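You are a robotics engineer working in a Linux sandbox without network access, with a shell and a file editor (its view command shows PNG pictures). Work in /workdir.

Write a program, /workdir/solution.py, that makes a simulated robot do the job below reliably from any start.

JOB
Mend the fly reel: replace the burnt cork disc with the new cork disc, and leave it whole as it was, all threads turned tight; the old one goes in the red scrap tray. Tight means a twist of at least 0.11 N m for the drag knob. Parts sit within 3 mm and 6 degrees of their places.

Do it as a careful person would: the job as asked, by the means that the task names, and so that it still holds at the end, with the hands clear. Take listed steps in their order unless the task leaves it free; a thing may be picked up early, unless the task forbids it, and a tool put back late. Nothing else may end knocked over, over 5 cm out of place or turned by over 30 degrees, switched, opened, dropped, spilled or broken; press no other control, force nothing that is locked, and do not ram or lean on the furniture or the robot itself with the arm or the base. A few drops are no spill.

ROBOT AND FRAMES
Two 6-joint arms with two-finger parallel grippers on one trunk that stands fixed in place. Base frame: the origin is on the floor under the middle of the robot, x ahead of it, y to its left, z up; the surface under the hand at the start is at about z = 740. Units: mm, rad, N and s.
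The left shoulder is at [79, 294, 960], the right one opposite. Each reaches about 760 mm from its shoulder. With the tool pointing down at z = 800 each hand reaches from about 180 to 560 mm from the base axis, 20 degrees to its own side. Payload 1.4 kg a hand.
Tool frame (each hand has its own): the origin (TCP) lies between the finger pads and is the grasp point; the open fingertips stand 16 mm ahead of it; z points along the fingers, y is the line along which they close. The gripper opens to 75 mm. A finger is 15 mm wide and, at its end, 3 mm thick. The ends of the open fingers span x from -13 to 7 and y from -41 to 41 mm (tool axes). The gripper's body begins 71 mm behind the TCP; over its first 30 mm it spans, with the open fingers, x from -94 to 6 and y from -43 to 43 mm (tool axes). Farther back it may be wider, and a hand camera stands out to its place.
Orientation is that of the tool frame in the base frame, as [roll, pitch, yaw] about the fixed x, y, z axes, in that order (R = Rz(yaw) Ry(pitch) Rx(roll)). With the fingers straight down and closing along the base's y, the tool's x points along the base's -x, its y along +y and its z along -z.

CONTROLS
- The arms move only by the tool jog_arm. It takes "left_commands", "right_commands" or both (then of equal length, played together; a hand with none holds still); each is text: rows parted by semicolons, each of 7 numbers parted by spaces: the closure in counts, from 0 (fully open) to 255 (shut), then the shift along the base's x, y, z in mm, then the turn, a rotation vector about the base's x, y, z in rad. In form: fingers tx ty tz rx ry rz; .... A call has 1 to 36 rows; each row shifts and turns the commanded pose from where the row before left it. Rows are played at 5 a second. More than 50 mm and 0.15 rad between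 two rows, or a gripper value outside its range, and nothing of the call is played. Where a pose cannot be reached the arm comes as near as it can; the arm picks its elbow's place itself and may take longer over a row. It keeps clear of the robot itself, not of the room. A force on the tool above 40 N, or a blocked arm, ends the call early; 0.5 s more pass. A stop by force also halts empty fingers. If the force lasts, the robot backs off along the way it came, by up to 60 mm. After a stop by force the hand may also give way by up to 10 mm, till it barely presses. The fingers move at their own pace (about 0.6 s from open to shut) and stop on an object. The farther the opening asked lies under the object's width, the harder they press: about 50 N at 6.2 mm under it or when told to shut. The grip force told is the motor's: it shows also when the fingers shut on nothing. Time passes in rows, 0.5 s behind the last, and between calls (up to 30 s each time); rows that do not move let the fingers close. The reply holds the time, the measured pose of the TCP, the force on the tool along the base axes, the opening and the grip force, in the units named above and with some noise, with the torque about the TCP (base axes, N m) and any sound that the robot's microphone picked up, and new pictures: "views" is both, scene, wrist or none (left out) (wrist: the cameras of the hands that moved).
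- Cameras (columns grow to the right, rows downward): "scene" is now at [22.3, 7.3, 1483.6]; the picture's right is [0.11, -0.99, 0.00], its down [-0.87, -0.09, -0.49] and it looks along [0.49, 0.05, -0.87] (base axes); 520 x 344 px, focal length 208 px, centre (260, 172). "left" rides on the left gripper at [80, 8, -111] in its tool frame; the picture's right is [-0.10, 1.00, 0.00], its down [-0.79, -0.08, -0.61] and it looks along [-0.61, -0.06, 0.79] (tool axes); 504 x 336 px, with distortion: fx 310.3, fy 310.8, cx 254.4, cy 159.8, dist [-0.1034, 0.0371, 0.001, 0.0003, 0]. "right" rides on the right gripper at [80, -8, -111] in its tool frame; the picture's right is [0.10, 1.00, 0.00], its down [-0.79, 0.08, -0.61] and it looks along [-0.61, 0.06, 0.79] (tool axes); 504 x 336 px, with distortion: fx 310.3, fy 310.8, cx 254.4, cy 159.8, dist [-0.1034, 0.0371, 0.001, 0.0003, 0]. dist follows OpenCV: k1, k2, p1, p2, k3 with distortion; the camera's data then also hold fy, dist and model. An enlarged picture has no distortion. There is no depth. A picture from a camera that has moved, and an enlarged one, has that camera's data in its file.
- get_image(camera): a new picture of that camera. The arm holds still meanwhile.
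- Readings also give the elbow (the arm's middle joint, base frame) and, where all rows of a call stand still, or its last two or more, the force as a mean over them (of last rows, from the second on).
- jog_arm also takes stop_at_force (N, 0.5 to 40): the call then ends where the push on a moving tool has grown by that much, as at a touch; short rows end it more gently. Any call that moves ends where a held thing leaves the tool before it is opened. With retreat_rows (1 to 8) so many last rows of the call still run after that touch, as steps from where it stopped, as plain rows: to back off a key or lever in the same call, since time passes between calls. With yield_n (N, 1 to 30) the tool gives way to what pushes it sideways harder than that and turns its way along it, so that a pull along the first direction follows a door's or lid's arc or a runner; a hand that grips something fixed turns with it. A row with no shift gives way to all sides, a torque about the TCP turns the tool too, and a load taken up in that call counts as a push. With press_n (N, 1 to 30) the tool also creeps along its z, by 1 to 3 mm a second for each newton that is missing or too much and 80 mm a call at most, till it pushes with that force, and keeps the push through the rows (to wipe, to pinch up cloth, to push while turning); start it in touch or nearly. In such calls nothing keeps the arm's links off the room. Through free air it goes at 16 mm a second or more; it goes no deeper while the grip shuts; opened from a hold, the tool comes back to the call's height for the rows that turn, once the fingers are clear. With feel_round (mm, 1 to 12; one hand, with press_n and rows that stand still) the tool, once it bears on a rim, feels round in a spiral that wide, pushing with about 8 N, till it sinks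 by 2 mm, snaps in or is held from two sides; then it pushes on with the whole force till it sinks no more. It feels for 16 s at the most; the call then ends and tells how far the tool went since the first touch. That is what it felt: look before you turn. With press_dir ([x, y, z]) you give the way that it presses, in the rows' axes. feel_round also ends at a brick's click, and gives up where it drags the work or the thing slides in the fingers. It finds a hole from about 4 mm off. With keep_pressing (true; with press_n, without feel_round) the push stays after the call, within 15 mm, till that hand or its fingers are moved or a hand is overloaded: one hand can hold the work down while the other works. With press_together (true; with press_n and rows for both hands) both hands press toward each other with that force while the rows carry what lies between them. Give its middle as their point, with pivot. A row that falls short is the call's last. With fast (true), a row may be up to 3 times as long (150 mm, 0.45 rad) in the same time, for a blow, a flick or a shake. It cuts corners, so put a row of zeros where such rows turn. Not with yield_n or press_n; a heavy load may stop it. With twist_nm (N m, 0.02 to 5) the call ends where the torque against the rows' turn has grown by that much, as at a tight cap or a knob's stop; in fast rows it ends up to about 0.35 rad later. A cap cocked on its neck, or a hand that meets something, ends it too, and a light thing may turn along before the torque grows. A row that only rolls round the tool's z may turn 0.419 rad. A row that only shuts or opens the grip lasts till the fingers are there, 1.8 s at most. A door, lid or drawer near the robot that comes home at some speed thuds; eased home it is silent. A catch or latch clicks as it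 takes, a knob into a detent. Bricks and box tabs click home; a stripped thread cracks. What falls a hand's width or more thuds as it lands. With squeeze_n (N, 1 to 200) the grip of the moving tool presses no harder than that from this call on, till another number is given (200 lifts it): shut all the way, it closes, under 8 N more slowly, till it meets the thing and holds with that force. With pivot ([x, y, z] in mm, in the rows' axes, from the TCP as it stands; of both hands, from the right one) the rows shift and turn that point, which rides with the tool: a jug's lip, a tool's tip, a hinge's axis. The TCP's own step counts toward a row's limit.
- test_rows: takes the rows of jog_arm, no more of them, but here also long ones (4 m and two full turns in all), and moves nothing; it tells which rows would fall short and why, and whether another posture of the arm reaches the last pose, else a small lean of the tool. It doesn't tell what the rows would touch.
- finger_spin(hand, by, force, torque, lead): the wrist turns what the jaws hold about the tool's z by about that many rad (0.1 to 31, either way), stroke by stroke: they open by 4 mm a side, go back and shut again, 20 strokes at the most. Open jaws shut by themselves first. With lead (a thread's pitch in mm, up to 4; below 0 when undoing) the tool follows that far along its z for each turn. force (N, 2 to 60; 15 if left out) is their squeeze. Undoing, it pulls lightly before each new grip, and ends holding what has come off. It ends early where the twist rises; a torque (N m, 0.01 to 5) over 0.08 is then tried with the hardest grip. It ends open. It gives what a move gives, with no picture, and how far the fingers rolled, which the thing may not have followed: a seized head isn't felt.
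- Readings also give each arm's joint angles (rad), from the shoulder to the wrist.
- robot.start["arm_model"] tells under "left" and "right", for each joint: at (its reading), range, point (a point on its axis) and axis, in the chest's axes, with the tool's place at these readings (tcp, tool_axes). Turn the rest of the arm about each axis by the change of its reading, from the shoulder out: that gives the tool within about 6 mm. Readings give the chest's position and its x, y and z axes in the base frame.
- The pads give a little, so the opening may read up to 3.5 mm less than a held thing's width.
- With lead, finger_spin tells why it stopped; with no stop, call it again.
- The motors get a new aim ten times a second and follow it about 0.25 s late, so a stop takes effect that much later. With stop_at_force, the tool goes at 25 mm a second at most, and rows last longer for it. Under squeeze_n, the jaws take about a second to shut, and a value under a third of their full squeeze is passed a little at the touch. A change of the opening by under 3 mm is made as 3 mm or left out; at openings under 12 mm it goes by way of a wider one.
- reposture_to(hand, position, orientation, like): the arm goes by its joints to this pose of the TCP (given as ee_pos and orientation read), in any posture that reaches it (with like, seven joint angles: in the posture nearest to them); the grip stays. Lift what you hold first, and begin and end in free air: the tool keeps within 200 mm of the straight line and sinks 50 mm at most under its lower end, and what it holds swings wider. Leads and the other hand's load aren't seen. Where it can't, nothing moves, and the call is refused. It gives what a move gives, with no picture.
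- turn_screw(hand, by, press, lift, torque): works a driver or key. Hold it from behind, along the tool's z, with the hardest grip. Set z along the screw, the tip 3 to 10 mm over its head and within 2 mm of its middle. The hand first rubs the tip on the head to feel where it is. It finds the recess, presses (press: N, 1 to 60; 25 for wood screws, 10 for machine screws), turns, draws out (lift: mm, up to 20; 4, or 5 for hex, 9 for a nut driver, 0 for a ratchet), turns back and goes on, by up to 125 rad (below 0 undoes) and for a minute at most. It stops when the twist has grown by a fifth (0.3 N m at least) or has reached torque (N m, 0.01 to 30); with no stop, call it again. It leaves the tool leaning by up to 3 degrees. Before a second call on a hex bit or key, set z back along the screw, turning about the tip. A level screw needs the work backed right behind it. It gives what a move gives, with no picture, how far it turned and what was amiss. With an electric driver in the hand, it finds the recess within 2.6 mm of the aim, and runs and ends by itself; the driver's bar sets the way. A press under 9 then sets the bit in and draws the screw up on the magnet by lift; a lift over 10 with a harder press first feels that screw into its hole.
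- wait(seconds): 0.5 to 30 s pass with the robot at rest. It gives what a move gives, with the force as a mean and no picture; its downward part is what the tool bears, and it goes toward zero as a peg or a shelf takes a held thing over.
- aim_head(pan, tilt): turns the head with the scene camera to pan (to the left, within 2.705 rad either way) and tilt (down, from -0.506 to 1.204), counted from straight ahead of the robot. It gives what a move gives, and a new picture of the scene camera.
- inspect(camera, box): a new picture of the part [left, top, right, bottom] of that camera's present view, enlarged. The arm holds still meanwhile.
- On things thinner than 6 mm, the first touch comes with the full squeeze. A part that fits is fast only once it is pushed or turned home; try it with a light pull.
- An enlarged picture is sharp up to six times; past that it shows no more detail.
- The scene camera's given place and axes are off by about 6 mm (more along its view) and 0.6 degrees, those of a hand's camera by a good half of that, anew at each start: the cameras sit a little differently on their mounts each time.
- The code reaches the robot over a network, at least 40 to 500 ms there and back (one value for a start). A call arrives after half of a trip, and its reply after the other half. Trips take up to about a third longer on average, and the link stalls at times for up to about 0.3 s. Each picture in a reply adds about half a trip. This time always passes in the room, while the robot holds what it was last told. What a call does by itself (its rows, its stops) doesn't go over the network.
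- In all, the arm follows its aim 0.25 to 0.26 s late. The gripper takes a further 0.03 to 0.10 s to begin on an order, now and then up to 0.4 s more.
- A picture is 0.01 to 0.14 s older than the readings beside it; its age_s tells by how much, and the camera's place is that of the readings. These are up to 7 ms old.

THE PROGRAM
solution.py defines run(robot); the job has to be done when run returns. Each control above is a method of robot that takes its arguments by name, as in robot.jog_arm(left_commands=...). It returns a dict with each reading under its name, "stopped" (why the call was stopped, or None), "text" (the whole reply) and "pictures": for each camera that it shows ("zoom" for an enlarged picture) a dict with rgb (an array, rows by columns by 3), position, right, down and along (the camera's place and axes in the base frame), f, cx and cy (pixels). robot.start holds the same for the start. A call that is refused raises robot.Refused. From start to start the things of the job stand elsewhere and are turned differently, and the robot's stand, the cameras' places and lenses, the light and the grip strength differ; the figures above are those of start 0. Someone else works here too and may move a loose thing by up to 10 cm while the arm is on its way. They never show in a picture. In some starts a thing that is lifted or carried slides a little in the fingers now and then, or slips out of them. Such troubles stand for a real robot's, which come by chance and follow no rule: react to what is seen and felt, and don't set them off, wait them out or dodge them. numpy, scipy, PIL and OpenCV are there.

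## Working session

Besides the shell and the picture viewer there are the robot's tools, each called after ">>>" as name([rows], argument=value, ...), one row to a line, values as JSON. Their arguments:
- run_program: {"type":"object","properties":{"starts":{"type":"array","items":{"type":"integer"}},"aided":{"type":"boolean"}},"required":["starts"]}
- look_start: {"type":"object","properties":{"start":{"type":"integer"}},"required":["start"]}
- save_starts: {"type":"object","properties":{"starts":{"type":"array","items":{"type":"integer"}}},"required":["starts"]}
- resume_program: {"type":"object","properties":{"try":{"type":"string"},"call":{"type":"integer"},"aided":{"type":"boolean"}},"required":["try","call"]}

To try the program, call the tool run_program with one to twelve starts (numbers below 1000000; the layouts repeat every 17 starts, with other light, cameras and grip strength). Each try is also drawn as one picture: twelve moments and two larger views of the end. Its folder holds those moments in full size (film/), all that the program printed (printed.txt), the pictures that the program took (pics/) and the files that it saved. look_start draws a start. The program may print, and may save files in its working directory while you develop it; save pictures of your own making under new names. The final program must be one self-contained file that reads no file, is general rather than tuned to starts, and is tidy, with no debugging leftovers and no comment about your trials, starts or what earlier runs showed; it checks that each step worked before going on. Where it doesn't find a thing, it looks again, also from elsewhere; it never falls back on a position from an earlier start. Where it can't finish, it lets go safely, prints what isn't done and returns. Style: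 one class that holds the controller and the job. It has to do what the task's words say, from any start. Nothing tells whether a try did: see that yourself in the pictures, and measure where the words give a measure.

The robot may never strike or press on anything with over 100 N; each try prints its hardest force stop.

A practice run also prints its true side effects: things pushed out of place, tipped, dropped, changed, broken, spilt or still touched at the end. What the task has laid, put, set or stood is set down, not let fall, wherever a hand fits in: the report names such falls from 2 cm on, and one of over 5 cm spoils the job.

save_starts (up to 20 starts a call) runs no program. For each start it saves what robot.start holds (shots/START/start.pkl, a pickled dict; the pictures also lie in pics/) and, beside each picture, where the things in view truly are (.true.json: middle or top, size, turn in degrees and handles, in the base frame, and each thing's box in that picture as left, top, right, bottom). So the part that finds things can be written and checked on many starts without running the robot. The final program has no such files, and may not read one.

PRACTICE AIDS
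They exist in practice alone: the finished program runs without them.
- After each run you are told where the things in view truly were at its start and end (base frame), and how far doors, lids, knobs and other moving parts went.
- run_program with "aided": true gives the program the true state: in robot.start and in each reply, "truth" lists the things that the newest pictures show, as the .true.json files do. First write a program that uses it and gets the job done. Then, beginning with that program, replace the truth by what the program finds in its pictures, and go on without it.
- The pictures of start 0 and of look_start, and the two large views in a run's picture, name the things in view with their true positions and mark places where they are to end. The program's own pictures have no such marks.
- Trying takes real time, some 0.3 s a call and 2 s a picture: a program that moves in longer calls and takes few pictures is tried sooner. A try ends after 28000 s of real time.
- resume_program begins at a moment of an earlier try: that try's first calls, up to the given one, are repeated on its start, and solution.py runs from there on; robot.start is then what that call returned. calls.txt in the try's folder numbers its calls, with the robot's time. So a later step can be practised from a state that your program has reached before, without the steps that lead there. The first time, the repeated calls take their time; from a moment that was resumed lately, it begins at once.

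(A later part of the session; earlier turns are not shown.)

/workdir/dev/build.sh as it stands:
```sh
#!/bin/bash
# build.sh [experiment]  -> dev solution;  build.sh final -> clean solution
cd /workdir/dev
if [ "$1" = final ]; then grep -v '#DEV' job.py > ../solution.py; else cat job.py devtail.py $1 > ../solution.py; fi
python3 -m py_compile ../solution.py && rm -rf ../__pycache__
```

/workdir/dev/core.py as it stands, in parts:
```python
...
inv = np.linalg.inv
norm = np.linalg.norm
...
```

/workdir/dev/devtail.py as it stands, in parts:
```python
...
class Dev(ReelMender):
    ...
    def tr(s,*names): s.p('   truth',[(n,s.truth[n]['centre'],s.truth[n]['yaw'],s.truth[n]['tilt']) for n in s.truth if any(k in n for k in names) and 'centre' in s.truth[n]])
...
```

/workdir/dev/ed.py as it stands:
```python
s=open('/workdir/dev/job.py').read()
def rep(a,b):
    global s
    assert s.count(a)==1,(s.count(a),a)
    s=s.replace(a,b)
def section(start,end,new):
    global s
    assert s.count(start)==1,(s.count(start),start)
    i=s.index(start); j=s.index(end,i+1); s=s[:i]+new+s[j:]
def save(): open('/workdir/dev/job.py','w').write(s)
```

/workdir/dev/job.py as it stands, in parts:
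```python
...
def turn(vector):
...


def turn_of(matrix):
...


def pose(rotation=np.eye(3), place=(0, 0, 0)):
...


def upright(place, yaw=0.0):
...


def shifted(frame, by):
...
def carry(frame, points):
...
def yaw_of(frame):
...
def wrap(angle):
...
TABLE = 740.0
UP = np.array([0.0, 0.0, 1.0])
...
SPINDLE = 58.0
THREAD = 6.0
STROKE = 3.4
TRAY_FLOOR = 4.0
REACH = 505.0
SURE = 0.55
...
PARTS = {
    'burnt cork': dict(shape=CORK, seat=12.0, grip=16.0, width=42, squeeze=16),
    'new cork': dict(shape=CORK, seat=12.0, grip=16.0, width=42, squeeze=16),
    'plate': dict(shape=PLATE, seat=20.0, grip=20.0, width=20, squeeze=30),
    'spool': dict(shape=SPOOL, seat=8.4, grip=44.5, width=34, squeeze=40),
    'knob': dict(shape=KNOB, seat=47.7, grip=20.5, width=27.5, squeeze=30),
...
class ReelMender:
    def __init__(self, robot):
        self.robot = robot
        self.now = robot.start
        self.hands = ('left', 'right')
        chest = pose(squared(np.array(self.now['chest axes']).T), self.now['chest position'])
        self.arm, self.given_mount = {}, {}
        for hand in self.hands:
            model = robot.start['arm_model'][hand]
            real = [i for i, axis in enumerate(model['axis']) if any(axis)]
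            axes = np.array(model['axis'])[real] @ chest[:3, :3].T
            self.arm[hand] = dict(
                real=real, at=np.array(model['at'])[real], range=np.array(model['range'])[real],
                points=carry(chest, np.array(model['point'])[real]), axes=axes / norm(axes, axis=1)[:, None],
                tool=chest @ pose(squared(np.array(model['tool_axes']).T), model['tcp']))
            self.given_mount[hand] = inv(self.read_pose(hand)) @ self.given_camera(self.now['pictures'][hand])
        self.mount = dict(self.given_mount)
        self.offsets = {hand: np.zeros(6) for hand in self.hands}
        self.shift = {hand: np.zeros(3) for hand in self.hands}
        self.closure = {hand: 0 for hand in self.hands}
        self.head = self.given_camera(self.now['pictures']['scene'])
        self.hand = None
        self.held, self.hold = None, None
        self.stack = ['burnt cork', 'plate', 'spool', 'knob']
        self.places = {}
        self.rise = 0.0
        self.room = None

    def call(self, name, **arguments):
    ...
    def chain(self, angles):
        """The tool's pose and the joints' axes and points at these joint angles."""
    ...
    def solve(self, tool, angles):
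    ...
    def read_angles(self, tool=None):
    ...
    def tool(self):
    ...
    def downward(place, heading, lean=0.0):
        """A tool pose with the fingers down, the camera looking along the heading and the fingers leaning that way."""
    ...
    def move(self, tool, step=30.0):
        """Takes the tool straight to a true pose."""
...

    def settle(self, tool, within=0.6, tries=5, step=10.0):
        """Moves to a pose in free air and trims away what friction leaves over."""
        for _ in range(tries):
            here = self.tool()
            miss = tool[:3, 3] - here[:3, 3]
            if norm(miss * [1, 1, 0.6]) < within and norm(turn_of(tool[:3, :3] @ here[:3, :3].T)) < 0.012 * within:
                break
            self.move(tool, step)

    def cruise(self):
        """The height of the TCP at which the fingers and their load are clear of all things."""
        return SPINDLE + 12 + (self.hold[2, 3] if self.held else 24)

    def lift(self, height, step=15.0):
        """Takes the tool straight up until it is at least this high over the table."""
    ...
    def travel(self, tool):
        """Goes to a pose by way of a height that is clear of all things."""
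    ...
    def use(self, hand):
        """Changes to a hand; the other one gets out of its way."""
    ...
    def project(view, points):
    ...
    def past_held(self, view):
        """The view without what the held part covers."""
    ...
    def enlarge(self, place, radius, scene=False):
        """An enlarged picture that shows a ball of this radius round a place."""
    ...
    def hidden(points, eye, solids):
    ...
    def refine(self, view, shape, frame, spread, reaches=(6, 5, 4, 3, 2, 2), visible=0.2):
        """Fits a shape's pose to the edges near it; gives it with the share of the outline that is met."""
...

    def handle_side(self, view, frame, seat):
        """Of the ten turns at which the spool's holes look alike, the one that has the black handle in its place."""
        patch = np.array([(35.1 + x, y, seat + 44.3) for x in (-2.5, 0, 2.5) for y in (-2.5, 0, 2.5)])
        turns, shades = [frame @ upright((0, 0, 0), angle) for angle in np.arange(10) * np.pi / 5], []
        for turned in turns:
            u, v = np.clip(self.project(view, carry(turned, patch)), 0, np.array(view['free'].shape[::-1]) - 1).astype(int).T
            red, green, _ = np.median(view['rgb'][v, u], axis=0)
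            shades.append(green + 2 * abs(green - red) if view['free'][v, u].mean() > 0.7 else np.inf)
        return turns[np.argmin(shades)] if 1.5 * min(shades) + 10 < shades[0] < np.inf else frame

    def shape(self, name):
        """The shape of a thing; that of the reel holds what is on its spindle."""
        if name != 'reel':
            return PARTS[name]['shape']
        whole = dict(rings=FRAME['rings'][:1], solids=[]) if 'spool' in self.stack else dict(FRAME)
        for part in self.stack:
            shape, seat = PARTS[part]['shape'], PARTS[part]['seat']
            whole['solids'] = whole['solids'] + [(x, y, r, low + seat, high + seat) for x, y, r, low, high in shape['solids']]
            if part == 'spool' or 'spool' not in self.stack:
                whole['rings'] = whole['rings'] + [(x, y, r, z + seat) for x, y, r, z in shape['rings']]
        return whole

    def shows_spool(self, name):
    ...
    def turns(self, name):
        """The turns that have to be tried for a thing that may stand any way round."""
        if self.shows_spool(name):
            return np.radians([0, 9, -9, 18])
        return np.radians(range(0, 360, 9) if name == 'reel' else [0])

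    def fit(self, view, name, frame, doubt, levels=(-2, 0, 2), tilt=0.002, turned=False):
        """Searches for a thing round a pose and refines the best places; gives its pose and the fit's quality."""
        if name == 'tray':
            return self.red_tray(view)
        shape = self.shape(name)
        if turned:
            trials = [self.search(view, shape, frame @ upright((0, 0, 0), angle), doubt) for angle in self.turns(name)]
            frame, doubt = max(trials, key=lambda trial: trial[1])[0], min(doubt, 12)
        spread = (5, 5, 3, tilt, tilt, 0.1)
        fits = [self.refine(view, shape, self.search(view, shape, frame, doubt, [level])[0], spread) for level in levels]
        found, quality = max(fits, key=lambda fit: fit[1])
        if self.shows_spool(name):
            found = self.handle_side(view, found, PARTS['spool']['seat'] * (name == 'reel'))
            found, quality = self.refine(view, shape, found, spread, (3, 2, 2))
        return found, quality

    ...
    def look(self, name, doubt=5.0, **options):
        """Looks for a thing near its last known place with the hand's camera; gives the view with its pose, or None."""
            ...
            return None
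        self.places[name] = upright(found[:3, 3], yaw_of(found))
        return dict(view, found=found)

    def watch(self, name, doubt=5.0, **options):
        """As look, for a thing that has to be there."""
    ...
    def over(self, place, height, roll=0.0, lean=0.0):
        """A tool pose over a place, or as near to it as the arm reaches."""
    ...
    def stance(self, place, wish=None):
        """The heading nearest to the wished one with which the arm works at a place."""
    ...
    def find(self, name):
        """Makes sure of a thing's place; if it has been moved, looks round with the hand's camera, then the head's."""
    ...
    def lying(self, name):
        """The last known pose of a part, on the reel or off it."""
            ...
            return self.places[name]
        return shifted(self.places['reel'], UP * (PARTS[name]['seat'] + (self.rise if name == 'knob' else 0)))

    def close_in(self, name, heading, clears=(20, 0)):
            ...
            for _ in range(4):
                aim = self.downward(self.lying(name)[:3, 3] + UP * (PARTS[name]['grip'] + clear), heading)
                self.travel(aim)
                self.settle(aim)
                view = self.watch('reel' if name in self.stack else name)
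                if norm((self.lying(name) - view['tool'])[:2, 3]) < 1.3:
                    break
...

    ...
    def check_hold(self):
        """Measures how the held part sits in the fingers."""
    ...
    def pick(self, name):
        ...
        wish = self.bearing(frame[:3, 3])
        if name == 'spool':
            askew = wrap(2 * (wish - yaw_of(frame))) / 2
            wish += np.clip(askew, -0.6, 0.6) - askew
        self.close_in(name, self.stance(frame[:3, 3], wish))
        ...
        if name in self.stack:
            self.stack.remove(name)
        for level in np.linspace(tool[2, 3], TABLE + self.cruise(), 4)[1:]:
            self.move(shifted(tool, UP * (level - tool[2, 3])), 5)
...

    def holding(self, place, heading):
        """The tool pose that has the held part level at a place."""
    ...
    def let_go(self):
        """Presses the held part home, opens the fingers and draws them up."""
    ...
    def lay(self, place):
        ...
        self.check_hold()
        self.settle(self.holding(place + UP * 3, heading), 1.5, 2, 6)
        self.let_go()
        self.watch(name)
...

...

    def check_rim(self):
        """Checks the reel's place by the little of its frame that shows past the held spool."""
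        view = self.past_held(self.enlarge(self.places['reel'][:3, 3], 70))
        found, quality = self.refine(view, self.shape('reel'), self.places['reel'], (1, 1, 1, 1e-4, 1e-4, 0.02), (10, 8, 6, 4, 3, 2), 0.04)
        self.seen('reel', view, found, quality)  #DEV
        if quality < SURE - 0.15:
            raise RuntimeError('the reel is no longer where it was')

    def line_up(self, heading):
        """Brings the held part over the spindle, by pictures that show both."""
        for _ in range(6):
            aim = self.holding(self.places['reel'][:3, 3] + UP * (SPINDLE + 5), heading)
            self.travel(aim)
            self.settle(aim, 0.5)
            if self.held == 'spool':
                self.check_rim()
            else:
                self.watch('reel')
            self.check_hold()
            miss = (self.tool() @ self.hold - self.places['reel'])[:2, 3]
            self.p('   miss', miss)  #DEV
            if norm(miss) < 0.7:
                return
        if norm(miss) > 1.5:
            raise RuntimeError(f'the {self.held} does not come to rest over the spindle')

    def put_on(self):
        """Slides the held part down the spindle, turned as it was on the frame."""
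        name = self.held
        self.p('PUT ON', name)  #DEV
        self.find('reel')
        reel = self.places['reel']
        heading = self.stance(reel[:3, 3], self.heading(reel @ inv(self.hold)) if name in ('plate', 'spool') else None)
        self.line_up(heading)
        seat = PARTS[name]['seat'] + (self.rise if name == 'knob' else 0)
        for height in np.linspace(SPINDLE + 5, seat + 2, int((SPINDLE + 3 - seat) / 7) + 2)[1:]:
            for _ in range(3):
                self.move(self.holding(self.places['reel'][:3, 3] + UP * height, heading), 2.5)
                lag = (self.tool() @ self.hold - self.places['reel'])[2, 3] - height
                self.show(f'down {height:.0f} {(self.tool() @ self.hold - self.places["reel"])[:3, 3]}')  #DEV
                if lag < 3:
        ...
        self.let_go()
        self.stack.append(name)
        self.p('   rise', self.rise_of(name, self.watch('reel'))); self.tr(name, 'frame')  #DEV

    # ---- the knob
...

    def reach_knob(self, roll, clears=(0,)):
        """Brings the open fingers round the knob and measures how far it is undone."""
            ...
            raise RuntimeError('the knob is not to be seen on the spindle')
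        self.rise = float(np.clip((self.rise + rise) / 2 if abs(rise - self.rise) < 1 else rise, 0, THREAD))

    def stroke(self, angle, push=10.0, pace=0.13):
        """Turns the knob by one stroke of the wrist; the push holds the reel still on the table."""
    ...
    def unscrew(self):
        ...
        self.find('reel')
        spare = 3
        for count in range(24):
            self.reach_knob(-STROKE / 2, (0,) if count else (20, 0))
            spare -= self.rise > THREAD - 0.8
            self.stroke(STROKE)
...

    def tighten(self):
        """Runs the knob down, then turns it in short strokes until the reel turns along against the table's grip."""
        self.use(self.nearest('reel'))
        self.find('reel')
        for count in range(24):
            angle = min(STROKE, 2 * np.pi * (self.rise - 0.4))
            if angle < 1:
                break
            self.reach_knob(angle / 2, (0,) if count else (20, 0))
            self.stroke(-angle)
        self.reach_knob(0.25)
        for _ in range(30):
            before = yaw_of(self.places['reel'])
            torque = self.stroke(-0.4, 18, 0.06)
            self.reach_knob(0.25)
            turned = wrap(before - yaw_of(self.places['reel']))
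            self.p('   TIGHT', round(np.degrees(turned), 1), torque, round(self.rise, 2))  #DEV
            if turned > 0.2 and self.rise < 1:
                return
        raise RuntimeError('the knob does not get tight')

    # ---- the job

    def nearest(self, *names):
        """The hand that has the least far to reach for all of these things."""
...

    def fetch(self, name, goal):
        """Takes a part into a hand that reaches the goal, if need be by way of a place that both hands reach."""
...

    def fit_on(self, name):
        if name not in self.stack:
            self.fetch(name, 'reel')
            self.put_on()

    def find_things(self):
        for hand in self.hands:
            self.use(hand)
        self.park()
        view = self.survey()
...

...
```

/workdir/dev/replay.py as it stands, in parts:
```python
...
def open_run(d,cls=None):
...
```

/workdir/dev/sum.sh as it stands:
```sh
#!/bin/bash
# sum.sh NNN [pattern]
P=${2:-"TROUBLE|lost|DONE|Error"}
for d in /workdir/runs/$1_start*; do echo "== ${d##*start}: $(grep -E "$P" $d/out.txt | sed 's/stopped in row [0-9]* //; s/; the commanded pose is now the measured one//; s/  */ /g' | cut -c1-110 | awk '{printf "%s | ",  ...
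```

```bash
cd /workdir/dev && cat > /tmp/t.py <<'EOF'
import sys; sys.path.insert(0,'/workdir/dev')
from replay import *
for i in (1,3):
    c=open_run(f'015_start{i}'); D=[]; prev=None; run=0
    for e in c.log:
        if 'left_ee_pos' not in e[3]: continue
        k=[k for k in e[2] if k.endswith('commands')]
        if e[1]!='jog_arm':
            continue
        c.hand=k[0].split('_')[0]; c.now=e[3]; q=c.read_angles(); R=np.array([[float(x) for x in r.split()] for r in e[2][k[0]].split(';')])
        if prev is not None and prev[0]==c.hand and len(R)==1 and norm(R[0,1:4])<4:
            T=c.chain(prev[1])[0]; q1=c.solve(pose(turn(R[0,4:])@T[:3,:3],T[:3,3]+R[0,1:4]),prev[1]); D.append((q1-prev[1],q-prev[1],prev[2]))
        prev=(c.hand,q,q-prev[1] if prev is not None and prev[0]==c.hand else q*0)
    D=np.array(D)*1000
    for j in range(6):
        a,b,p=D[:,0,j],D[:,1,j],D[:,2,j]; o=[]
        for lo,hi in((0,1),(1,2),(2,4),(4,12)):
            m=(abs(a)>lo)&(abs(a)<=hi)
            if m.sum()>3: o.append(f'{np.mean(abs(a[m])):.1f}->{np.mean(b[m]*np.sign(a[m])):.1f}±{np.std(b[m]*np.sign(a[m])):.1f} stuck{np.mean(abs(b[m])<.4):.1f}')
        print(i,j+1,' | '.join(o))
EOF
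python3 /tmp/t.py
```

```text
1 1 0.5->0.4±1.9 stuck0.1 | 1.5->1.2±2.0 stuck0.2 | 2.8->2.7±2.3 stuck0.1 | 5.6->4.6±3.5 stuck0.0
1 2 0.5->-0.0±1.7 stuck0.2 | 1.4->0.3±2.0 stuck0.2 | 3.0->1.6±2.7 stuck0.2 | 6.4->5.2±4.4 stuck0.0
1 3 0.5->0.4±3.0 stuck0.2 | 1.6->0.8±3.3 stuck0.1 | 2.9->2.4±4.1 stuck0.1 | 6.6->5.9±5.1 stuck0.0
1 4 0.5->-0.1±4.4 stuck0.1 | 1.4->1.3±3.1 stuck0.0 | 2.9->2.8±3.8 stuck0.1 | 6.1->5.8±4.6 stuck0.0
1 5 0.4->0.3±1.9 stuck0.4 | 1.5->1.4±2.6 stuck0.3 | 3.0->2.4±2.5 stuck0.2 | 5.4->5.3±2.8 stuck0.0
1 6 0.5->0.4±2.1 stuck0.2 | 1.4->0.7±2.3 stuck0.2 | 2.9->2.9±3.3 stuck0.1 | 6.4->6.3±4.4 stuck0.1
3 1 0.5->0.7±1.5 stuck0.2 | 1.5->1.7±1.5 stuck0.1 | 2.7->2.6±1.8 stuck0.1 | 6.3->6.2±2.9 stuck0.0
3 2 0.5->0.6±2.2 stuck0.2 | 1.5->0.7±2.8 stuck0.2 | 2.9->1.3±2.3 stuck0.2 | 6.3->4.5±4.4 stuck0.1
3 3 0.5->0.9±4.0 stuck0.2 | 1.5->2.5±4.9 stuck0.1 | 2.9->3.0±4.3 stuck0.1 | 6.6->6.1±5.8 stuck0.1
3 4 0.5->-0.2±4.0 stuck0.1 | 1.5->1.0±4.5 stuck0.1 | 2.9->2.9±4.6 stuck0.1 | 6.7->7.0±5.4 stuck0.0
3 5 0.4->0.7±1.5 stuck0.5 | 1.6->1.3±2.2 stuck0.3 | 2.8->2.8±2.7 stuck0.3 | 6.1->5.2±2.8 stuck0.1
3 6 0.5->0.3±2.2 stuck0.1 | 1.6->1.5±2.3 stuck0.2 | 2.8->2.4±3.1 stuck0.2 | 5.7->5.2±3.7 stuck0.0
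```

```bash
cd /workdir/dev && python3 - <<'EOF'
from ed import *
section("    def settle(self","    def cruise(",'''    def settle(self, tool, within=0.9):
        """Goes to a pose in free air and trims away what friction leaves over."""
        self.travel(tool)
        for share in (0.9, 0.7, 0.6, 0.6):
            here = self.tool()
            miss = tool[:3, 3] - here[:3, 3]
            if norm(miss * [1, 1, 0.6]) < within and norm(turn_of(tool[:3, :3] @ here[:3, :3].T)) < 0.012 * within:
                break
            self.move(shifted(tool, (share - 1) * miss), 10)

''')
rep('''                self.travel(aim)
                self.settle(aim)
''','''                self.settle(aim)
''')
rep('''                aim = self.downward(self.lying(name)[:3, 3] + UP * (PARTS[name]['grip'] + clear), heading)
                self.settle(aim)
''','''                self.settle(self.downward(self.lying(name)[:3, 3] + UP * (PARTS[name]['grip'] + clear), heading), 0.9 + clear / 20)
''')
rep("if norm((self.lying(name) - view['tool'])[:2, 3]) < 1.3:","if norm((self.lying(name) - view['tool'])[:2, 3]) < 1.4 + clear / 15:")
rep("        self.settle(self.holding(place + UP * 3, heading), 1.5, 2, 6)\n","        for height in (12, 2):\n            self.move(self.holding(place + UP * height, heading), 4)\n")
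section("    def handle_side(","    def shape(",'''    def handle_side(self, view, shape, frame, seat):
        """Of the ten turns at which the spool's holes look alike, the one that has the black handle in its place."""
        patch = np.array([(35.1 + x, y, seat + 44.3) for x in (-2.5, 0, 2.5) for y in (-2.5, 0, 2.5)])
        turns, shades = [frame @ upright((0, 0, 0), angle) for angle in np.arange(10) * np.pi / 5], []
        for turned in turns:
            u, v = np.clip(self.project(view, carry(turned, patch)), 0, np.array(view['free'].shape[::-1]) - 1).astype(int).T
            red, green, _ = np.median(view['rgb'][v, u], axis=0)
            seen = view['free'][v, u] & ~self.hidden(patch, carry(inv(turned), view['camera'][:3, 3]), shape['solids'])
            shades.append(green + 2 * abs(green - red) if seen.mean() > 0.7 else np.inf)
        return turns[np.argmin(shades)] if 1.5 * min(shades) + 10 < shades[0] < np.inf else frame

''')
rep("self.handle_side(view, found, PARTS['spool']['seat'] * (name == 'reel'))","self.handle_side(view, shape, found, self.seat('spool') if name == 'reel' else 0)")
rep('''    def shape(self, name):''','''    def seat(self, name):
        """The height of a part on the spindle; the topmost one may stand over its place."""
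        return PARTS[name]['seat'] + (self.rise if name == self.stack[-1] else 0)

    def shape(self, name):''')
rep("shape, seat = PARTS[part]['shape'], PARTS[part]['seat']","shape, seat = PARTS[part]['shape'], self.seat(part)")
rep("np.radians([0, 9, -9, 18])","np.radians(range(-15, 16, 6))")
rep('''        return shifted(self.places['reel'], UP * (PARTS[name]['seat'] + (self.rise if name == 'knob' else 0)))''','''        return shifted(self.places['reel'], UP * self.seat(name))''')
rep('''        self.places[name] = upright(found[:3, 3], yaw_of(found))
        return dict(view, found=found)''','''        self.places[name] = upright(found[:3, 3], yaw_of(found))
        if name == 'reel' and not self.shows_spool(name):
            self.frame_yaw = yaw_of(found)
        return dict(view, found=found)''')
rep("        self.room = None\n","        self.frame_yaw = None\n        self.room = None\n")
rep('''        if name == 'spool':
            askew''','''        if name == 'spool':
            wish += 0 if self.frame_yaw is None else wrap(yaw_of(frame) - self.frame_yaw) / 2
            askew''')
rep('''            self.stack.remove(name)
        for level in''','''            self.stack.pop()
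            self.rise = 0.0
        for level in''')
section("    def check_rim(self):","    def reach_knob(",'''    def check_rim(self):
        """Takes the reel's place from the little of its frame that shows past the held spool."""
        view = self.past_held(self.enlarge(self.places['reel'][:3, 3], 70))
        found, quality = self.refine(view, self.shape('reel'), self.places['reel'], (1, 1, 0.3, 1e-4, 1e-4, 0.02), (10, 8, 6, 4, 3, 2), 0.04)
        self.seen('reel', view, found, quality)  #DEV
        if quality < SURE - 0.15:
            raise RuntimeError('the reel is no longer where it was')
        self.places['reel'] = upright(found[:3, 3], yaw_of(found))

    def slide_down(self, place, seat, heading):
        """Lowers the held part over a place, step by step, and tells if it has got down to its seat."""
        top = (self.tool() @ self.hold)[2, 3] - place[2]
        heights = [height for height in (67, 64, 61, 57, 51, 44, 38, 32, 25, 18, 12) if seat + 2 < height < top]
        for height in heights + [seat]:
            for _ in range(2):
                self.move(self.holding(place + UP * height, heading), 2.5)
                self.p(f'   down {height:.0f}', (self.tool() @ self.hold)[:3, 3] - place, self.now[self.hand + '_ft_force'])  #DEV
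                if (self.tool() @ self.hold)[2, 3] - place[2] < height + 2.6:
                    break
            else:
                return False
        return True

    def put_on(self):
        """Slides the held part down the spindle, turned as it was on the frame; feels round where it catches."""
        name = self.held
        self.p('PUT ON', name)  #DEV
        self.find('reel')
        reel = self.places['reel']
        heading = self.stance(reel[:3, 3], self.heading(reel @ inv(self.hold)) if name in ('plate', 'spool') else None)
        self.settle(self.holding(reel[:3, 3] + UP * (SPINDLE + 12), heading), 2)
        if name == 'spool':
            self.check_rim()
        else:
            self.watch('reel')
        self.check_hold()
        rise = THREAD if name == 'knob' else 0.0
        for x, y in ((0, 0), (0, -1.8), (0, 1.8), (1.8, 0), (-1.8, 0)):
            if self.slide_down(carry(self.places['reel'], np.array([x, y, 0])), PARTS[name]['seat'] + rise, heading):
                self.let_go()
                self.stack.append(name)
                self.rise = rise
                return
            self.p('   BLOCKED')  #DEV
            self.lift(self.tool()[2, 3] - TABLE + 9, 4)
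        raise RuntimeError(f'the {name} does not slide down the spindle')

    def rise_of(self, name, view, rises=(0, 3, 6, 9)):
        """How far a part on the spindle stands over its seat, or None if it isn't there."""
        part, reel = PARTS[name], view['found']
        play = 0.03 if name == 'knob' else 0.15
        fits = [self.refine(view, part['shape'], shifted(reel, reel[:3, 2] * (part['seat'] + rise)), (play, play, 3, 1e-4, 1e-4, 1e-4))
                for rise in rises]
        found, quality = max(fits, key=lambda fit: fit[1])
        self.p('   rise of', name, round((inv(reel) @ found)[2, 3] - part['seat'], 2), round(quality, 2))  #DEV
        return (inv(reel) @ found)[2, 3] - part['seat'] if quality > SURE - 0.1 else None

    def sits_well(self, name):
        """Tells from a picture if the part last put on is down on its seat and the right way round."""
        view = self.look('reel')
        if view is None:
            self.find('reel')
            view = self.watch('reel')
        rise = self.rise_of(name, view, range(0, int(SPINDLE - PARTS[name]['seat']), 3))
        self.tr(name, 'frame')  #DEV
        if rise is None:
            self.stack.pop()
            self.rise = 0.0
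            return False
        if rise > (THREAD if name == 'knob' else 0) + 2.8:
            self.rise = rise
            return False
        return name != 'spool' or abs(wrap(yaw_of(view['found']) - self.frame_yaw)) < 0.06

    # ---- the knob

''')
rep("self.rise = float(np.clip((self.rise + rise) / 2 if abs(rise - self.rise) < 1 else rise, 0, THREAD))","if abs(rise - self.rise) > 1:\n            self.rise = float(np.clip(rise, 0, THREAD))")
rep("        spare = 3\n","        spare = 2\n")
rep("spare -= self.rise > THREAD - 0.8","spare -= self.rise > THREAD - 0.2")
section("    def tighten(self):","    # ---- the job",'''    def tighten(self):
        """Runs the knob down, then turns it in short strokes until the reel, pressed on the table, turns along."""
        self.use(self.nearest('reel'))
        self.find('reel')
        self.reach_knob(STROKE / 2, (20, 0))
        push = 18.0
        for _ in range(70):
            before = yaw_of(self.places['reel'])
            if self.rise > 0.03:
                self.stroke(-min(STROKE, 2 * np.pi * self.rise))
                self.reach_knob(min(STROKE / 2, np.pi * self.rise + 0.15))
                continue
            torque = self.stroke(-0.25, push, 0.05)
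            self.reach_knob(0.15)
            along = wrap(10 * (before - yaw_of(self.places['reel']))) / 10
            self.p('   TIGHT', round(np.degrees(along), 1), torque, round(self.rise, 2))  #DEV
            if self.rise < 0.5 and (torque > 3 * TIGHT or along > 0.1 and torque > 1.7 * TIGHT):
                return
            if along > 0.1:
                push = min(push + 5, 28)
        raise RuntimeError('the knob does not get tight')

''')
rep("STROKE = 3.4\n","STROKE = 3.4\nTIGHT = 0.11\n")
section("    def fit_on(self, name):","    def find_things(",'''    def fit_on(self, name):
        for _ in range(4):
            if name in self.stack and self.sits_well(name):
                return
            self.fetch(name, 'reel')
            self.put_on()
        raise RuntimeError(f'the {name} does not sit well on the spindle')

''')
rep('''            self.stack.remove(name)
        return name in self.stack''','''            self.stack.pop()
        return name in self.stack''')
rep('''        self.stack.append(name)
        if not self.sighted''','''        self.stack.append(name)
        self.rise = THREAD if name == 'knob' else 0.0
        if not self.sighted''')
rep('''            self.stack.pop()
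        return name in self.stack''','''            self.stack.pop()
            self.rise = 0.0
        return name in self.stack''')
save()
EOF
cd ..; dev/build.sh
```

```text
(no output)
```

>>> run_program(starts=[2,4,6,7,8,9,10,11,12,13,14,15], aided=true)

```text
start 2: the program ran to its end; ended at 1063 s after 605 calls; force stops 0; side effects: none; picture: runs/016_start2/film.png
truly, at the start (base frame, mm): reel frame middle [319.0, 22.0, 769.0], turned -101.0 degrees; new cork disc middle [274.0, 244.0, 760.0], turned -59.0 degrees; reel spool middle [314.0, 23.0, 771.0], turned -101.0 degrees; drag knob middle [314.0, 23.0, 797.0], turned -101.0 degrees; red scrap tray top [405.0, -223.0, 744.0], turned 77.0 degrees; scrap tray middle [405.0, -223.0, 751.0], turned -103.0 degrees; reel service board middle [349.0, 240.0, 750.0], turned -59.0 degrees; leaflet middle [593.0, 2.0, 873.0], turned -89.0 degrees
truly, at the end (base frame, mm): reel frame middle [319.0, 25.0, 769.0], turned -112.0 degrees; new cork disc middle [313.0, 28.0, 756.0], turned -106.0 degrees; reel spool middle [313.0, 27.0, 771.0], turned -112.0 degrees; drag knob middle [313.0, 28.0, 797.0], turned -140.0 degrees; burnt cork disc middle [404.0, -224.0, 748.0], turned -137.0 degrees; red scrap tray top [405.0, -224.0, 744.0], turned 77.0 degrees; reel service board middle [349.0, 239.0, 750.0], turned -59.0 degrees; scrap tray middle [405.0, -224.0, 751.0], turned -103.0 degrees

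start 4: the program ran to its end; ended at 366 s after 177 calls; force stops 4, the hardest at 43 N; side effects: reel knob is still touched; picture: runs/016_start4/film.png
truly, at the start (base frame, mm): reel frame middle [349.0, 56.0, 769.0], turned -122.0 degrees; new cork disc middle [354.0, 342.0, 760.0], turned -102.0 degrees; reel spool middle [344.0, 60.0, 771.0], turned -122.0 degrees; drag knob middle [344.0, 60.0, 797.0], turned -122.0 degrees; red scrap tray top [416.0, -191.0, 744.0], turned 117.0 degrees; reel service board middle [406.0, 288.0, 750.0], turned -102.0 degrees; scrap tray middle [416.0, -191.0, 751.0], turned -63.0 degrees; leaflet middle [662.0, 95.0, 873.0], turned -96.0 degrees
truly, at the end (base frame, mm): reel frame middle [259.0, 157.0, 769.0], turned -118.0 degrees; new cork disc middle [354.0, 342.0, 760.0], turned -102.0 degrees; reel spool middle [254.0, 160.0, 771.0], turned -118.0 degrees; drag knob middle [254.0, 160.0, 803.0], turned -145.0 degrees; red scrap tray top [416.0, -191.0, 744.0], turned 117.0 degrees; reel service board middle [406.0, 288.0, 750.0], turned -102.0 degrees; scrap tray middle [416.0, -191.0, 751.0], turned -63.0 degrees; leaflet middle [662.0, 95.0, 873.0], turned -96.0 degrees
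RuntimeError('stopped in row 8 (left hand): the force on the tool passed its limit at 42 N

start 6: the program ran to its end; ended at 347 s after 196 calls; force stops 4, the hardest at 44 N; side effects: reel knob is still touched; picture: runs/016_start6/film.png
truly, at the start (base frame, mm): reel frame middle [385.0, 24.0, 769.0], turned -97.0 degrees; new cork disc middle [318.0, 286.0, 760.0], turned -85.0 degrees; reel spool middle [379.0, 25.0, 771.0], turned -97.0 degrees; drag knob middle [379.0, 25.0, 797.0], turned -97.0 degrees; red scrap tray top [432.0, -200.0, 744.0], turned 88.0 degrees; reel service board middle [383.0, 249.0, 750.0], turned -85.0 degrees; scrap tray middle [432.0, -200.0, 751.0], turned -92.0 degrees; leaflet middle [619.0, -8.0, 873.0], turned -92.0 degrees
truly, at the end (base frame, mm): reel frame middle [269.0, 107.0, 770.0], turned -96.0 degrees; new cork disc middle [318.0, 286.0, 760.0], turned -85.0 degrees; reel spool middle [264.0, 107.0, 772.0], turned -96.0 degrees; drag knob middle [264.0, 107.0, 804.0], turned -114.0 degrees; red scrap tray top [432.0, -200.0, 744.0], turned 88.0 degrees; reel service board middle [383.0, 249.0, 750.0], turned -85.0 degrees; scrap tray middle [432.0, -200.0, 751.0], turned -92.0 degrees; leaflet middle [619.0, -8.0, 873.0], turned -92.0 degrees
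RuntimeError('stopped in row 2 (left hand): the force on the tool passed its limit at 41 N

start 7: the program ran to its end; ended at 1011 s after 683 calls; force stops 0; side effects: none; picture: runs/016_start7/film.png
truly, at the start (base frame, mm): reel frame middle [438.0, -51.0, 769.0], turned -82.0 degrees; new cork disc middle [406.0, 234.0, 760.0], turned -70.0 degrees; reel spool middle [432.0, -52.0, 771.0], turned -82.0 degrees; drag knob middle [432.0, -52.0, 797.0], turned -82.0 degrees; red scrap tray top [458.0, -217.0, 744.0], turned 98.0 degrees; scrap tray middle [458.0, -217.0, 751.0], turned -82.0 degrees; reel service board middle [479.0, 216.0, 750.0], turned -70.0 degrees; leaflet middle [719.0, -53.0, 873.0], turned -90.0 degrees
truly, at the end (base frame, mm): reel frame middle [435.0, -49.0, 769.0], turned -102.0 degrees; new cork disc middle [429.0, -48.0, 756.0], turned -18.0 degrees; reel spool middle [429.0, -48.0, 771.0], turned -102.0 degrees; drag knob middle [429.0, -48.0, 797.0], turned -123.0 degrees; burnt cork disc middle [462.0, -217.0, 748.0], turned -100.0 degrees; red scrap tray top [459.0, -221.0, 744.0], turned 98.0 degrees; scrap tray middle [459.0, -221.0, 751.0], turned -82.0 degrees; reel service board middle [479.0, 216.0, 750.0], turned -70.0 degrees

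start 8: the program ran to its end; ended at 1108 s after 726 calls; force stops 0; side effects: none; picture: runs/016_start8/film.png
truly, at the start (base frame, mm): reel frame middle [443.0, 84.0, 769.0], turned -125.0 degrees; new cork disc middle [421.0, 332.0, 760.0], turned -84.0 degrees; reel spool middle [438.0, 87.0, 771.0], turned -125.0 degrees; drag knob middle [438.0, 87.0, 797.0], turned -125.0 degrees; red scrap tray top [514.0, -221.0, 744.0], turned 94.0 degrees; reel service board middle [487.0, 297.0, 750.0], turned -84.0 degrees; scrap tray middle [514.0, -221.0, 751.0], turned -86.0 degrees
truly, at the end (base frame, mm): reel frame middle [441.0, 101.0, 769.0], turned -167.0 degrees; new cork disc middle [440.0, 107.0, 756.0], turned -164.0 degrees; reel spool middle [440.0, 107.0, 771.0], turned -167.0 degrees; drag knob middle [440.0, 107.0, 797.0], turned 147.0 degrees; burnt cork disc middle [515.0, -222.0, 748.0], turned -89.0 degrees; red scrap tray top [514.0, -221.0, 744.0], turned 94.0 degrees; reel service board middle [487.0, 297.0, 750.0], turned -84.0 degrees

start 9: the program ran to its end; ended at 959 s after 583 calls; force stops 0; side effects: none; picture: runs/016_start9/film.png
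truly, at the start (base frame, mm): reel frame middle [321.0, 7.0, 769.0], turned -74.0 degrees; new cork disc middle [358.0, 289.0, 760.0], turned -79.0 degrees; reel spool middle [315.0, 6.0, 771.0], turned -74.0 degrees; drag knob middle [315.0, 6.0, 797.0], turned -74.0 degrees; reel service board middle [427.0, 260.0, 750.0], turned -79.0 degrees; scrap tray middle [413.0, -186.0, 751.0], turned -65.0 degrees; leaflet middle [666.0, 14.0, 873.0], turned -88.0 degrees
truly, at the end (base frame, mm): reel frame middle [322.0, 10.0, 769.0], turned -84.0 degrees; new cork disc middle [316.0, 9.0, 756.0], turned -144.0 degrees; reel spool middle [316.0, 9.0, 771.0], turned -84.0 degrees; drag knob middle [316.0, 9.0, 797.0], turned -123.0 degrees; burnt cork disc middle [414.0, -188.0, 748.0], turned -111.0 degrees; red scrap tray top [413.0, -186.0, 744.0], turned 115.0 degrees; reel service board middle [427.0, 259.0, 750.0], turned -79.0 degrees; scrap tray middle [413.0, -186.0, 751.0], turned -65.0 degrees

start 10: the program ran to its end; ended at 999 s after 694 calls; force stops 0; side effects: none; picture: runs/016_start10/film.png
truly, at the start (base frame, mm): reel frame middle [459.0, -54.0, 769.0], turned -109.0 degrees; new cork disc middle [361.0, 289.0, 760.0], turned -99.0 degrees; reel spool middle [453.0, -52.0, 771.0], turned -109.0 degrees; drag knob middle [453.0, -52.0, 797.0], turned -109.0 degrees; red scrap tray top [474.0, -254.0, 744.0], turned 117.0 degrees; reel service board middle [416.0, 238.0, 750.0], turned -99.0 degrees; scrap tray middle [474.0, -254.0, 751.0], turned -63.0 degrees; leaflet middle [661.0, -51.0, 873.0], turned -90.0 degrees
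truly, at the end (base frame, mm): reel frame middle [444.0, -54.0, 769.0], turned -120.0 degrees; new cork disc middle [439.0, -51.0, 756.0], turned -99.0 degrees; reel spool middle [439.0, -51.0, 771.0], turned -121.0 degrees; drag knob middle [438.0, -51.0, 797.0], turned -153.0 degrees; burnt cork disc middle [473.0, -260.0, 748.0], turned -130.0 degrees; red scrap tray top [475.0, -259.0, 744.0], turned 117.0 degrees; reel service board middle [416.0, 238.0, 750.0], turned -99.0 degrees; scrap tray middle [475.0, -259.0, 751.0], turned -63.0 degrees

start 11: the program ran to its end; ended at 914 s after 606 calls; force stops 0; side effects: none; picture: runs/016_start11/film.png
truly, at the start (base frame, mm): reel frame middle [343.0, -14.0, 769.0], turned -116.0 degrees; new cork disc middle [355.0, 231.0, 760.0], turned -92.0 degrees; reel spool middle [338.0, -12.0, 771.0], turned -116.0 degrees; drag knob middle [338.0, -12.0, 797.0], turned -116.0 degrees; red scrap tray top [453.0, -364.0, 744.0], turned 59.0 degrees; reel service board middle [415.0, 187.0, 750.0], turned -92.0 degrees; scrap tray middle [453.0, -364.0, 751.0], turned -121.0 degrees; leaflet middle [671.0, -43.0, 873.0], turned -83.0 degrees
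truly, at the end (base frame, mm): reel frame middle [335.0, -18.0, 769.0], turned -136.0 degrees; new cork disc middle [331.0, -14.0, 756.0], turned -153.0 degrees; reel spool middle [331.0, -14.0, 771.0], turned -137.0 degrees; drag knob middle [331.0, -14.0, 797.0], turned -170.0 degrees; burnt cork disc middle [452.0, -366.0, 748.0], turned -165.0 degrees; red scrap tray top [453.0, -365.0, 744.0], turned 59.0 degrees; scrap tray middle [453.0, -365.0, 751.0], turned -121.0 degrees; reel service board middle [415.0, 186.0, 750.0], turned -92.0 degrees

start 12: the program ran to its end; ended at 919 s after 571 calls; force stops 0; side effects: none; picture: runs/016_start12/film.png
truly, at the start (base frame, mm): reel frame middle [383.0, -69.0, 769.0], turned -96.0 degrees; new cork disc middle [370.0, 172.0, 760.0], turned -101.0 degrees; reel spool middle [377.0, -69.0, 771.0], turned -96.0 degrees; drag knob middle [377.0, -69.0, 797.0], turned -96.0 degrees; red scrap tray top [482.0, -337.0, 744.0], turned 99.0 degrees; reel service board middle [423.0, 119.0, 750.0], turned -101.0 degrees; scrap tray middle [482.0, -337.0, 751.0], turned -81.0 degrees
truly, at the end (base frame, mm): reel frame middle [377.0, -66.0, 769.0], turned -106.0 degrees; new cork disc middle [372.0, -64.0, 756.0], turned 132.0 degrees; reel spool middle [372.0, -64.0, 771.0], turned -106.0 degrees; drag knob middle [372.0, -64.0, 797.0], turned -130.0 degrees; burnt cork disc middle [483.0, -338.0, 748.0], turned -129.0 degrees; red scrap tray top [482.0, -340.0, 744.0], turned 99.0 degrees; scrap tray middle [482.0, -340.0, 751.0], turned -81.0 degrees

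start 13: the program ran to its end; ended at 101 s after 65 calls; force stops 0; side effects: none; picture: runs/016_start13/film.png
truly, at the start (base frame, mm): reel frame middle [417.0, -59.0, 769.0], turned -101.0 degrees; new cork disc middle [408.0, 263.0, 760.0], turned -90.0 degrees; reel spool middle [412.0, -58.0, 771.0], turned -101.0 degrees; drag knob middle [412.0, -58.0, 797.0], turned -101.0 degrees; red scrap tray top [506.0, -217.0, 744.0], turned 110.0 degrees; scrap tray middle [506.0, -217.0, 751.0], turned -70.0 degrees; reel service board middle [470.0, 220.0, 750.0], turned -90.0 degrees; leaflet middle [707.0, -62.0, 873.0], turned -88.0 degrees
truly, at the end (base frame, mm): reel frame middle [417.0, -59.0, 769.0], turned -101.0 degrees; new cork disc middle [408.0, 263.0, 760.0], turned -90.0 degrees; reel spool middle [412.0, -58.0, 771.0], turned -101.0 degrees; drag knob middle [412.0, -58.0, 797.0], turned -101.0 degrees; red scrap tray top [506.0, -217.0, 744.0], turned 110.0 degrees; scrap tray middle [506.0, -217.0, 751.0], turned -70.0 degrees; reel service board middle [470.0, 220.0, 750.0], turned -90.0 degrees; leaflet middle [707.0, -62.0, 873.0], turned -88.0 degrees
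RuntimeError("the left camera's views of the reel do not agree")

start 14: the program ran to its end; ended at 85 s after 65 calls; force stops 0; side effects: none; picture: runs/016_start14/film.png
truly, at the start (base frame, mm): reel frame middle [353.0, -81.0, 769.0], turned -43.0 degrees; new cork disc middle [347.0, 258.0, 760.0], turned -76.0 degrees; reel spool middle [349.0, -86.0, 771.0], turned -43.0 degrees; drag knob middle [349.0, -86.0, 797.0], turned -43.0 degrees; red scrap tray top [465.0, -281.0, 744.0], turned 88.0 degrees; scrap tray middle [465.0, -281.0, 751.0], turned -92.0 degrees; reel service board middle [418.0, 232.0, 750.0], turned -76.0 degrees; leaflet middle [666.0, -29.0, 873.0], turned -96.0 degrees
truly, at the end (base frame, mm): reel frame middle [353.0, -81.0, 769.0], turned -43.0 degrees; new cork disc middle [347.0, 258.0, 760.0], turned -76.0 degrees; reel spool middle [349.0, -86.0, 771.0], turned -43.0 degrees; drag knob middle [349.0, -86.0, 797.0], turned -43.0 degrees; red scrap tray top [465.0, -281.0, 744.0], turned 88.0 degrees; scrap tray middle [465.0, -281.0, 751.0], turned -92.0 degrees; leaflet middle [666.0, -29.0, 873.0], turned -96.0 degrees; reel service board middle [418.0, 232.0, 750.0], turned -76.0 degrees
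RuntimeError("the left camera's views of the reel do not agree")

start 15: the program ran to its end; ended at 449 s after 282 calls; force stops 0; side effects: reel disc is still touched; picture: runs/016_start15/film.png
truly, at the start (base frame, mm): reel frame middle [347.0, -108.0, 769.0], turned -97.0 degrees; new cork disc middle [399.0, 263.0, 760.0], turned -90.0 degrees; reel spool middle [341.0, -108.0, 771.0], turned -97.0 degrees; drag knob middle [341.0, -108.0, 797.0], turned -97.0 degrees; red scrap tray top [495.0, -320.0, 744.0], turned 54.0 degrees; scrap tray middle [495.0, -320.0, 751.0], turned -126.0 degrees; reel service board middle [461.0, 221.0, 750.0], turned -90.0 degrees
truly, at the end (base frame, mm): reel frame middle [340.0, -114.0, 769.0], turned -88.0 degrees; new cork disc middle [318.0, -91.0, 814.0], turned -140.0 degrees; ratchet plate middle [295.0, -17.0, 746.0], turned -88.0 degrees; reel spool middle [390.0, -234.0, 762.0], turned -88.0 degrees; drag knob middle [310.0, -235.0, 749.0], turned -91.0 degrees; burnt cork disc middle [498.0, -324.0, 748.0], turned -128.0 degrees; red scrap tray top [495.0, -324.0, 744.0], turned 54.0 degrees; scrap tray middle [495.0, -324.0, 751.0], turned -126.0 degrees; reel service board middle [461.0, 221.0, 750.0], turned -90.0 degrees; leaflet middle [714.0, 14.0, 873.0], turned -96.0 degrees
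RuntimeError('the left hand does not reach [ 328. -125.  740.]')
```

```bash
cd /workdir; dev/sum.sh 016 "TROUBLE|lost [a-z]|BLOCKED" | cut -c1-420; for i in 4 6 2; do grep -E "rise of knob|drag knob" runs/016_start$i/out.txt | head -28 | python3 -c "
import sys,ast
o=[]
for l in sys.stdin:
    if 'rise of' in l: o.append('r'+l.split()[4])
    else:
        T={t[0]:t for t in ast.literal_eval(l[l.index('['):])}
        if 'reel frame' in T: o.append(f\"k{T['drag knob'][2]-T['reel frame'][2]:.0f}\")
print(' '.join(o))"; done; grep -h " cal " runs/016_start*/out.txt | awk '{printf "%s ", $3}'; echo; grep -E "see reel| cal " runs/016_start13/out.txt | head -6 | cut -c1-140;  grep -E "see reel| cal " runs/016_start14/out.txt | head -6 | cut -c1-140; python3 dev/tt.py 016 11
```

```text
== 10: 244 TROUBLE (right hand): the held thing left the tool | 245 lost spool [458.22 -51.89 740. ] [454.43 -51.84 739.93] | 
== 11: 
== 12: 
== 13: 26 TROUBLE the left camera's views of the reel do not agree | 39 TROUBLE the left camera's views of the reel do not agree | 52 TROUBLE the left camera's views of the reel do not agree | 65 TROUBLE the left camera's views of the reel do not agree | 
== 14: 26 TROUBLE the left camera's views of the reel do not agree | 39 TROUBLE the left camera's views of the reel do not agree | 52 TROUBLE the reel is no longer where it was | 65 TROUBLE the left camera's views of the reel do not agree | 
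== 15: 276 TROUBLE the left hand does not reach [ 328. -124. 739.] | 278 TROUBLE the left hand does not reach [ 328. -125. 740.] | 280 TROUBLE the left hand does not reach [ 328. -125. 740.] | 282 TROUBLE the left hand does not reach [ 328. -125. 740.] | 
== 2: 
== 4: 164 TROUBLE (left hand): the force on the tool passed its limit at 41 N (the readings are from after the stop) | 169 TROUBLE (left hand): the force on the tool passed its limit at 43 N (the readings are from after the stop) | 172 TROUBLE (left hand): the force on the tool passed its limit at 40 N (the readings are from after the stop) | 177 TROUBLE (left hand): the force on the tool passed its limit at 42 N (th
== 6: 178 TROUBLE (left hand): the force on the tool passed its limit at 42 N (the readings are from after the stop) | 184 TROUBLE (left hand): the force on the tool passed its limit at 42 N (the readings are from after the stop) | 190 TROUBLE (left hand): the force on the tool passed its limit at 44 N (the readings are from after the stop) | 196 TROUBLE (left hand): the force on the tool passed its limit at 41 N (th
== 7: 
== 8: 
== 9: 
r0.52 k0 r0.92 k194 r1.71 k29 r2.17 k223 r2.57 k55 r3.67 k249 r4.1 k82 r4.53 k276 r5.23 k110 r5.88 k-55 r6.3 k139 k-27
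r0.82 k0 r1.14 k194 r1.76 k28 r2.36 k223 r3.03 k57 r3.46 k254 r4.26 k88 r4.63 k-76 r5.17 k117 r5.77 k-47 r6.37 k147 k-18
r0.54 k0 r0.83 k195 r1.56 k29 r2.09 k223 r2.62 k57 r3.33 k252 r3.89 k86 r4.42 k-79 r5.02 k114 r5.66 k-50 r6.3 k143 r6.8 k-22 r7.41 k171 k8
3.03 2.27 1.71 1.42 2.09 1.59 14.42 23.34 16.15 23.2 21.53 16.3 23.97 2.48 2.06 2.08 1.35 1.57 1.49 2.36 1.76 1.83 2.67 5.0 1.45 1.31 1.75 
18   see reel 0.9 [406.81 -77.98 745.17] [0.09 4.36] -100.9 in tool [-51.07 -11.56 123.26]
20   see reel 0.89 [408.12 -67.15 738.78] [-0.18  0.33] -100.6 in tool [ -5.19  -5.47 102.49]
22   see reel 0.84 [407.38 -69.07 741.24] [-0.25 -0.26] -100.9 in tool [-3.57  0.87 97.25]
24   see reel 0.74 [406.91 -66.09 739.22] [-0.12  0.28] -99.4 in tool [29.05  2.   92.1 ]
26   see reel 0.81 [415.7  -74.1  748.84] [-1.43  1.5 ] -99.5 in tool [-32.62   0.18  89.73]
26    cal 14.42 [415.17 -73.44 746.9 ] [ 0.03  1.12 -0.33  2.93  2.98  1.3 ] [  3.1  -12.78   1.49] [-8.86 12.57]
18   see reel 0.93 [ 341.27 -106.15  744.69] [0.26 3.82] -43.8 in tool [-41.55 -25.54 121.79]
20   see reel 0.89 [341.93 -95.96 738.58] [-0.35  0.5 ] -43.6 in tool [  1.19  -1.82 101.21]
22   see reel 0.91 [331.52 -79.82 727.29] [ 0.91 -2.94] -42.3 in tool [  6.88 -19.04 114.35]
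24   see reel 0.78 [348.67 -95.99 745.72] [-3.83 -0.82] -53.2 in tool [15.27  7.51 90.37]
26   see reel 0.86 [341.41 -98.93 744.3 ] [-0.34  0.85] -47.5 in tool [-14.98  -3.46  90.71]
26    cal 21.53 [341.33 -98.65 743.26] [ 0.03 -0.51  1.43  1.73  2.29 -3.44] [  0.06 -13.28   0.32] [10.75 21.36]
_start10 r0.04 k16 f-4 s-1 [0.08] r0.22 k3 f-5 s0 [0.12] r0.06 k-10 f-5 s-1 [0.16] r0.09 k-21 f-7 s0 [0.19] r0.04 k-26 f-8 s-1 [0.25] r0.26 k-33 f-15 s-1
_start11 r-0.26 k3 f-3 s-1 [0.09] r-0.24 k-9 f-4 s0 [0.21] r-0.27 k-20 f-6 s0 [0.25] r-0.23 k-30 f-10 s0 [0.25] r-0.22 k-33 f-14 s-1 [0.27] r-0.21 k-34 f-26 s-1
_start12 r-0.38 k37 f-4 s0 [0.0] r-0.42 k21 f-5 s0 [0.06] r-0.46 k7 f-5 s0 [0.16] r-0.44 k-6 f-6 s0 [0.2] r-0.44 k-18 f-7 s-1 [0.24] r-0.46 k-24 f-15 s0
6_start2 r-0.2 k3 f-2 s0 [0.13] r-0.27 k-10 f-3 s0 [0.13] r-0.22 k-21 f-5 s0 [0.22] r-0.22 k-24 f-6 s0 [0.15] r-0.22 k-25 f-7 s0 [0.2] r-0.17 k-28 f-13 s0
6_start7 r0.21 k6 f-2 s0 [0.17] r0.21 k-6 f-3 s0 [0.25] r0.26 k-17 f-6 s0 [0.29] r0.22 k-21 f-9 s0 [0.18] r0.24 k-21 f-11 s0 [0.25] r0.31 k-21 f-23 s0
6_start8 r-0.63 k-33 f-9 s0 [0.23] r-0.63 k-34 f-12 s1 [0.18] r-0.59 k-37 f-22 s0 [0.3] r-0.53 k-45 f-27 s0 [0.29] r-0.43 k-45 f-31 s0 [0.33] r-0.26 k-46 f-44 s0
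6_start9 r0.57 k23 f-7 s1 [0.03] r-0.23 k7 f-7 s1 [0.09] r-0.29 k-7 f-7 s0 [0.12] r-0.3 k-19 f-8 s0 [0.2] r-0.29 k-31 f-9 s0 [0.23] r-0.19 k-39 f-15 s0
```

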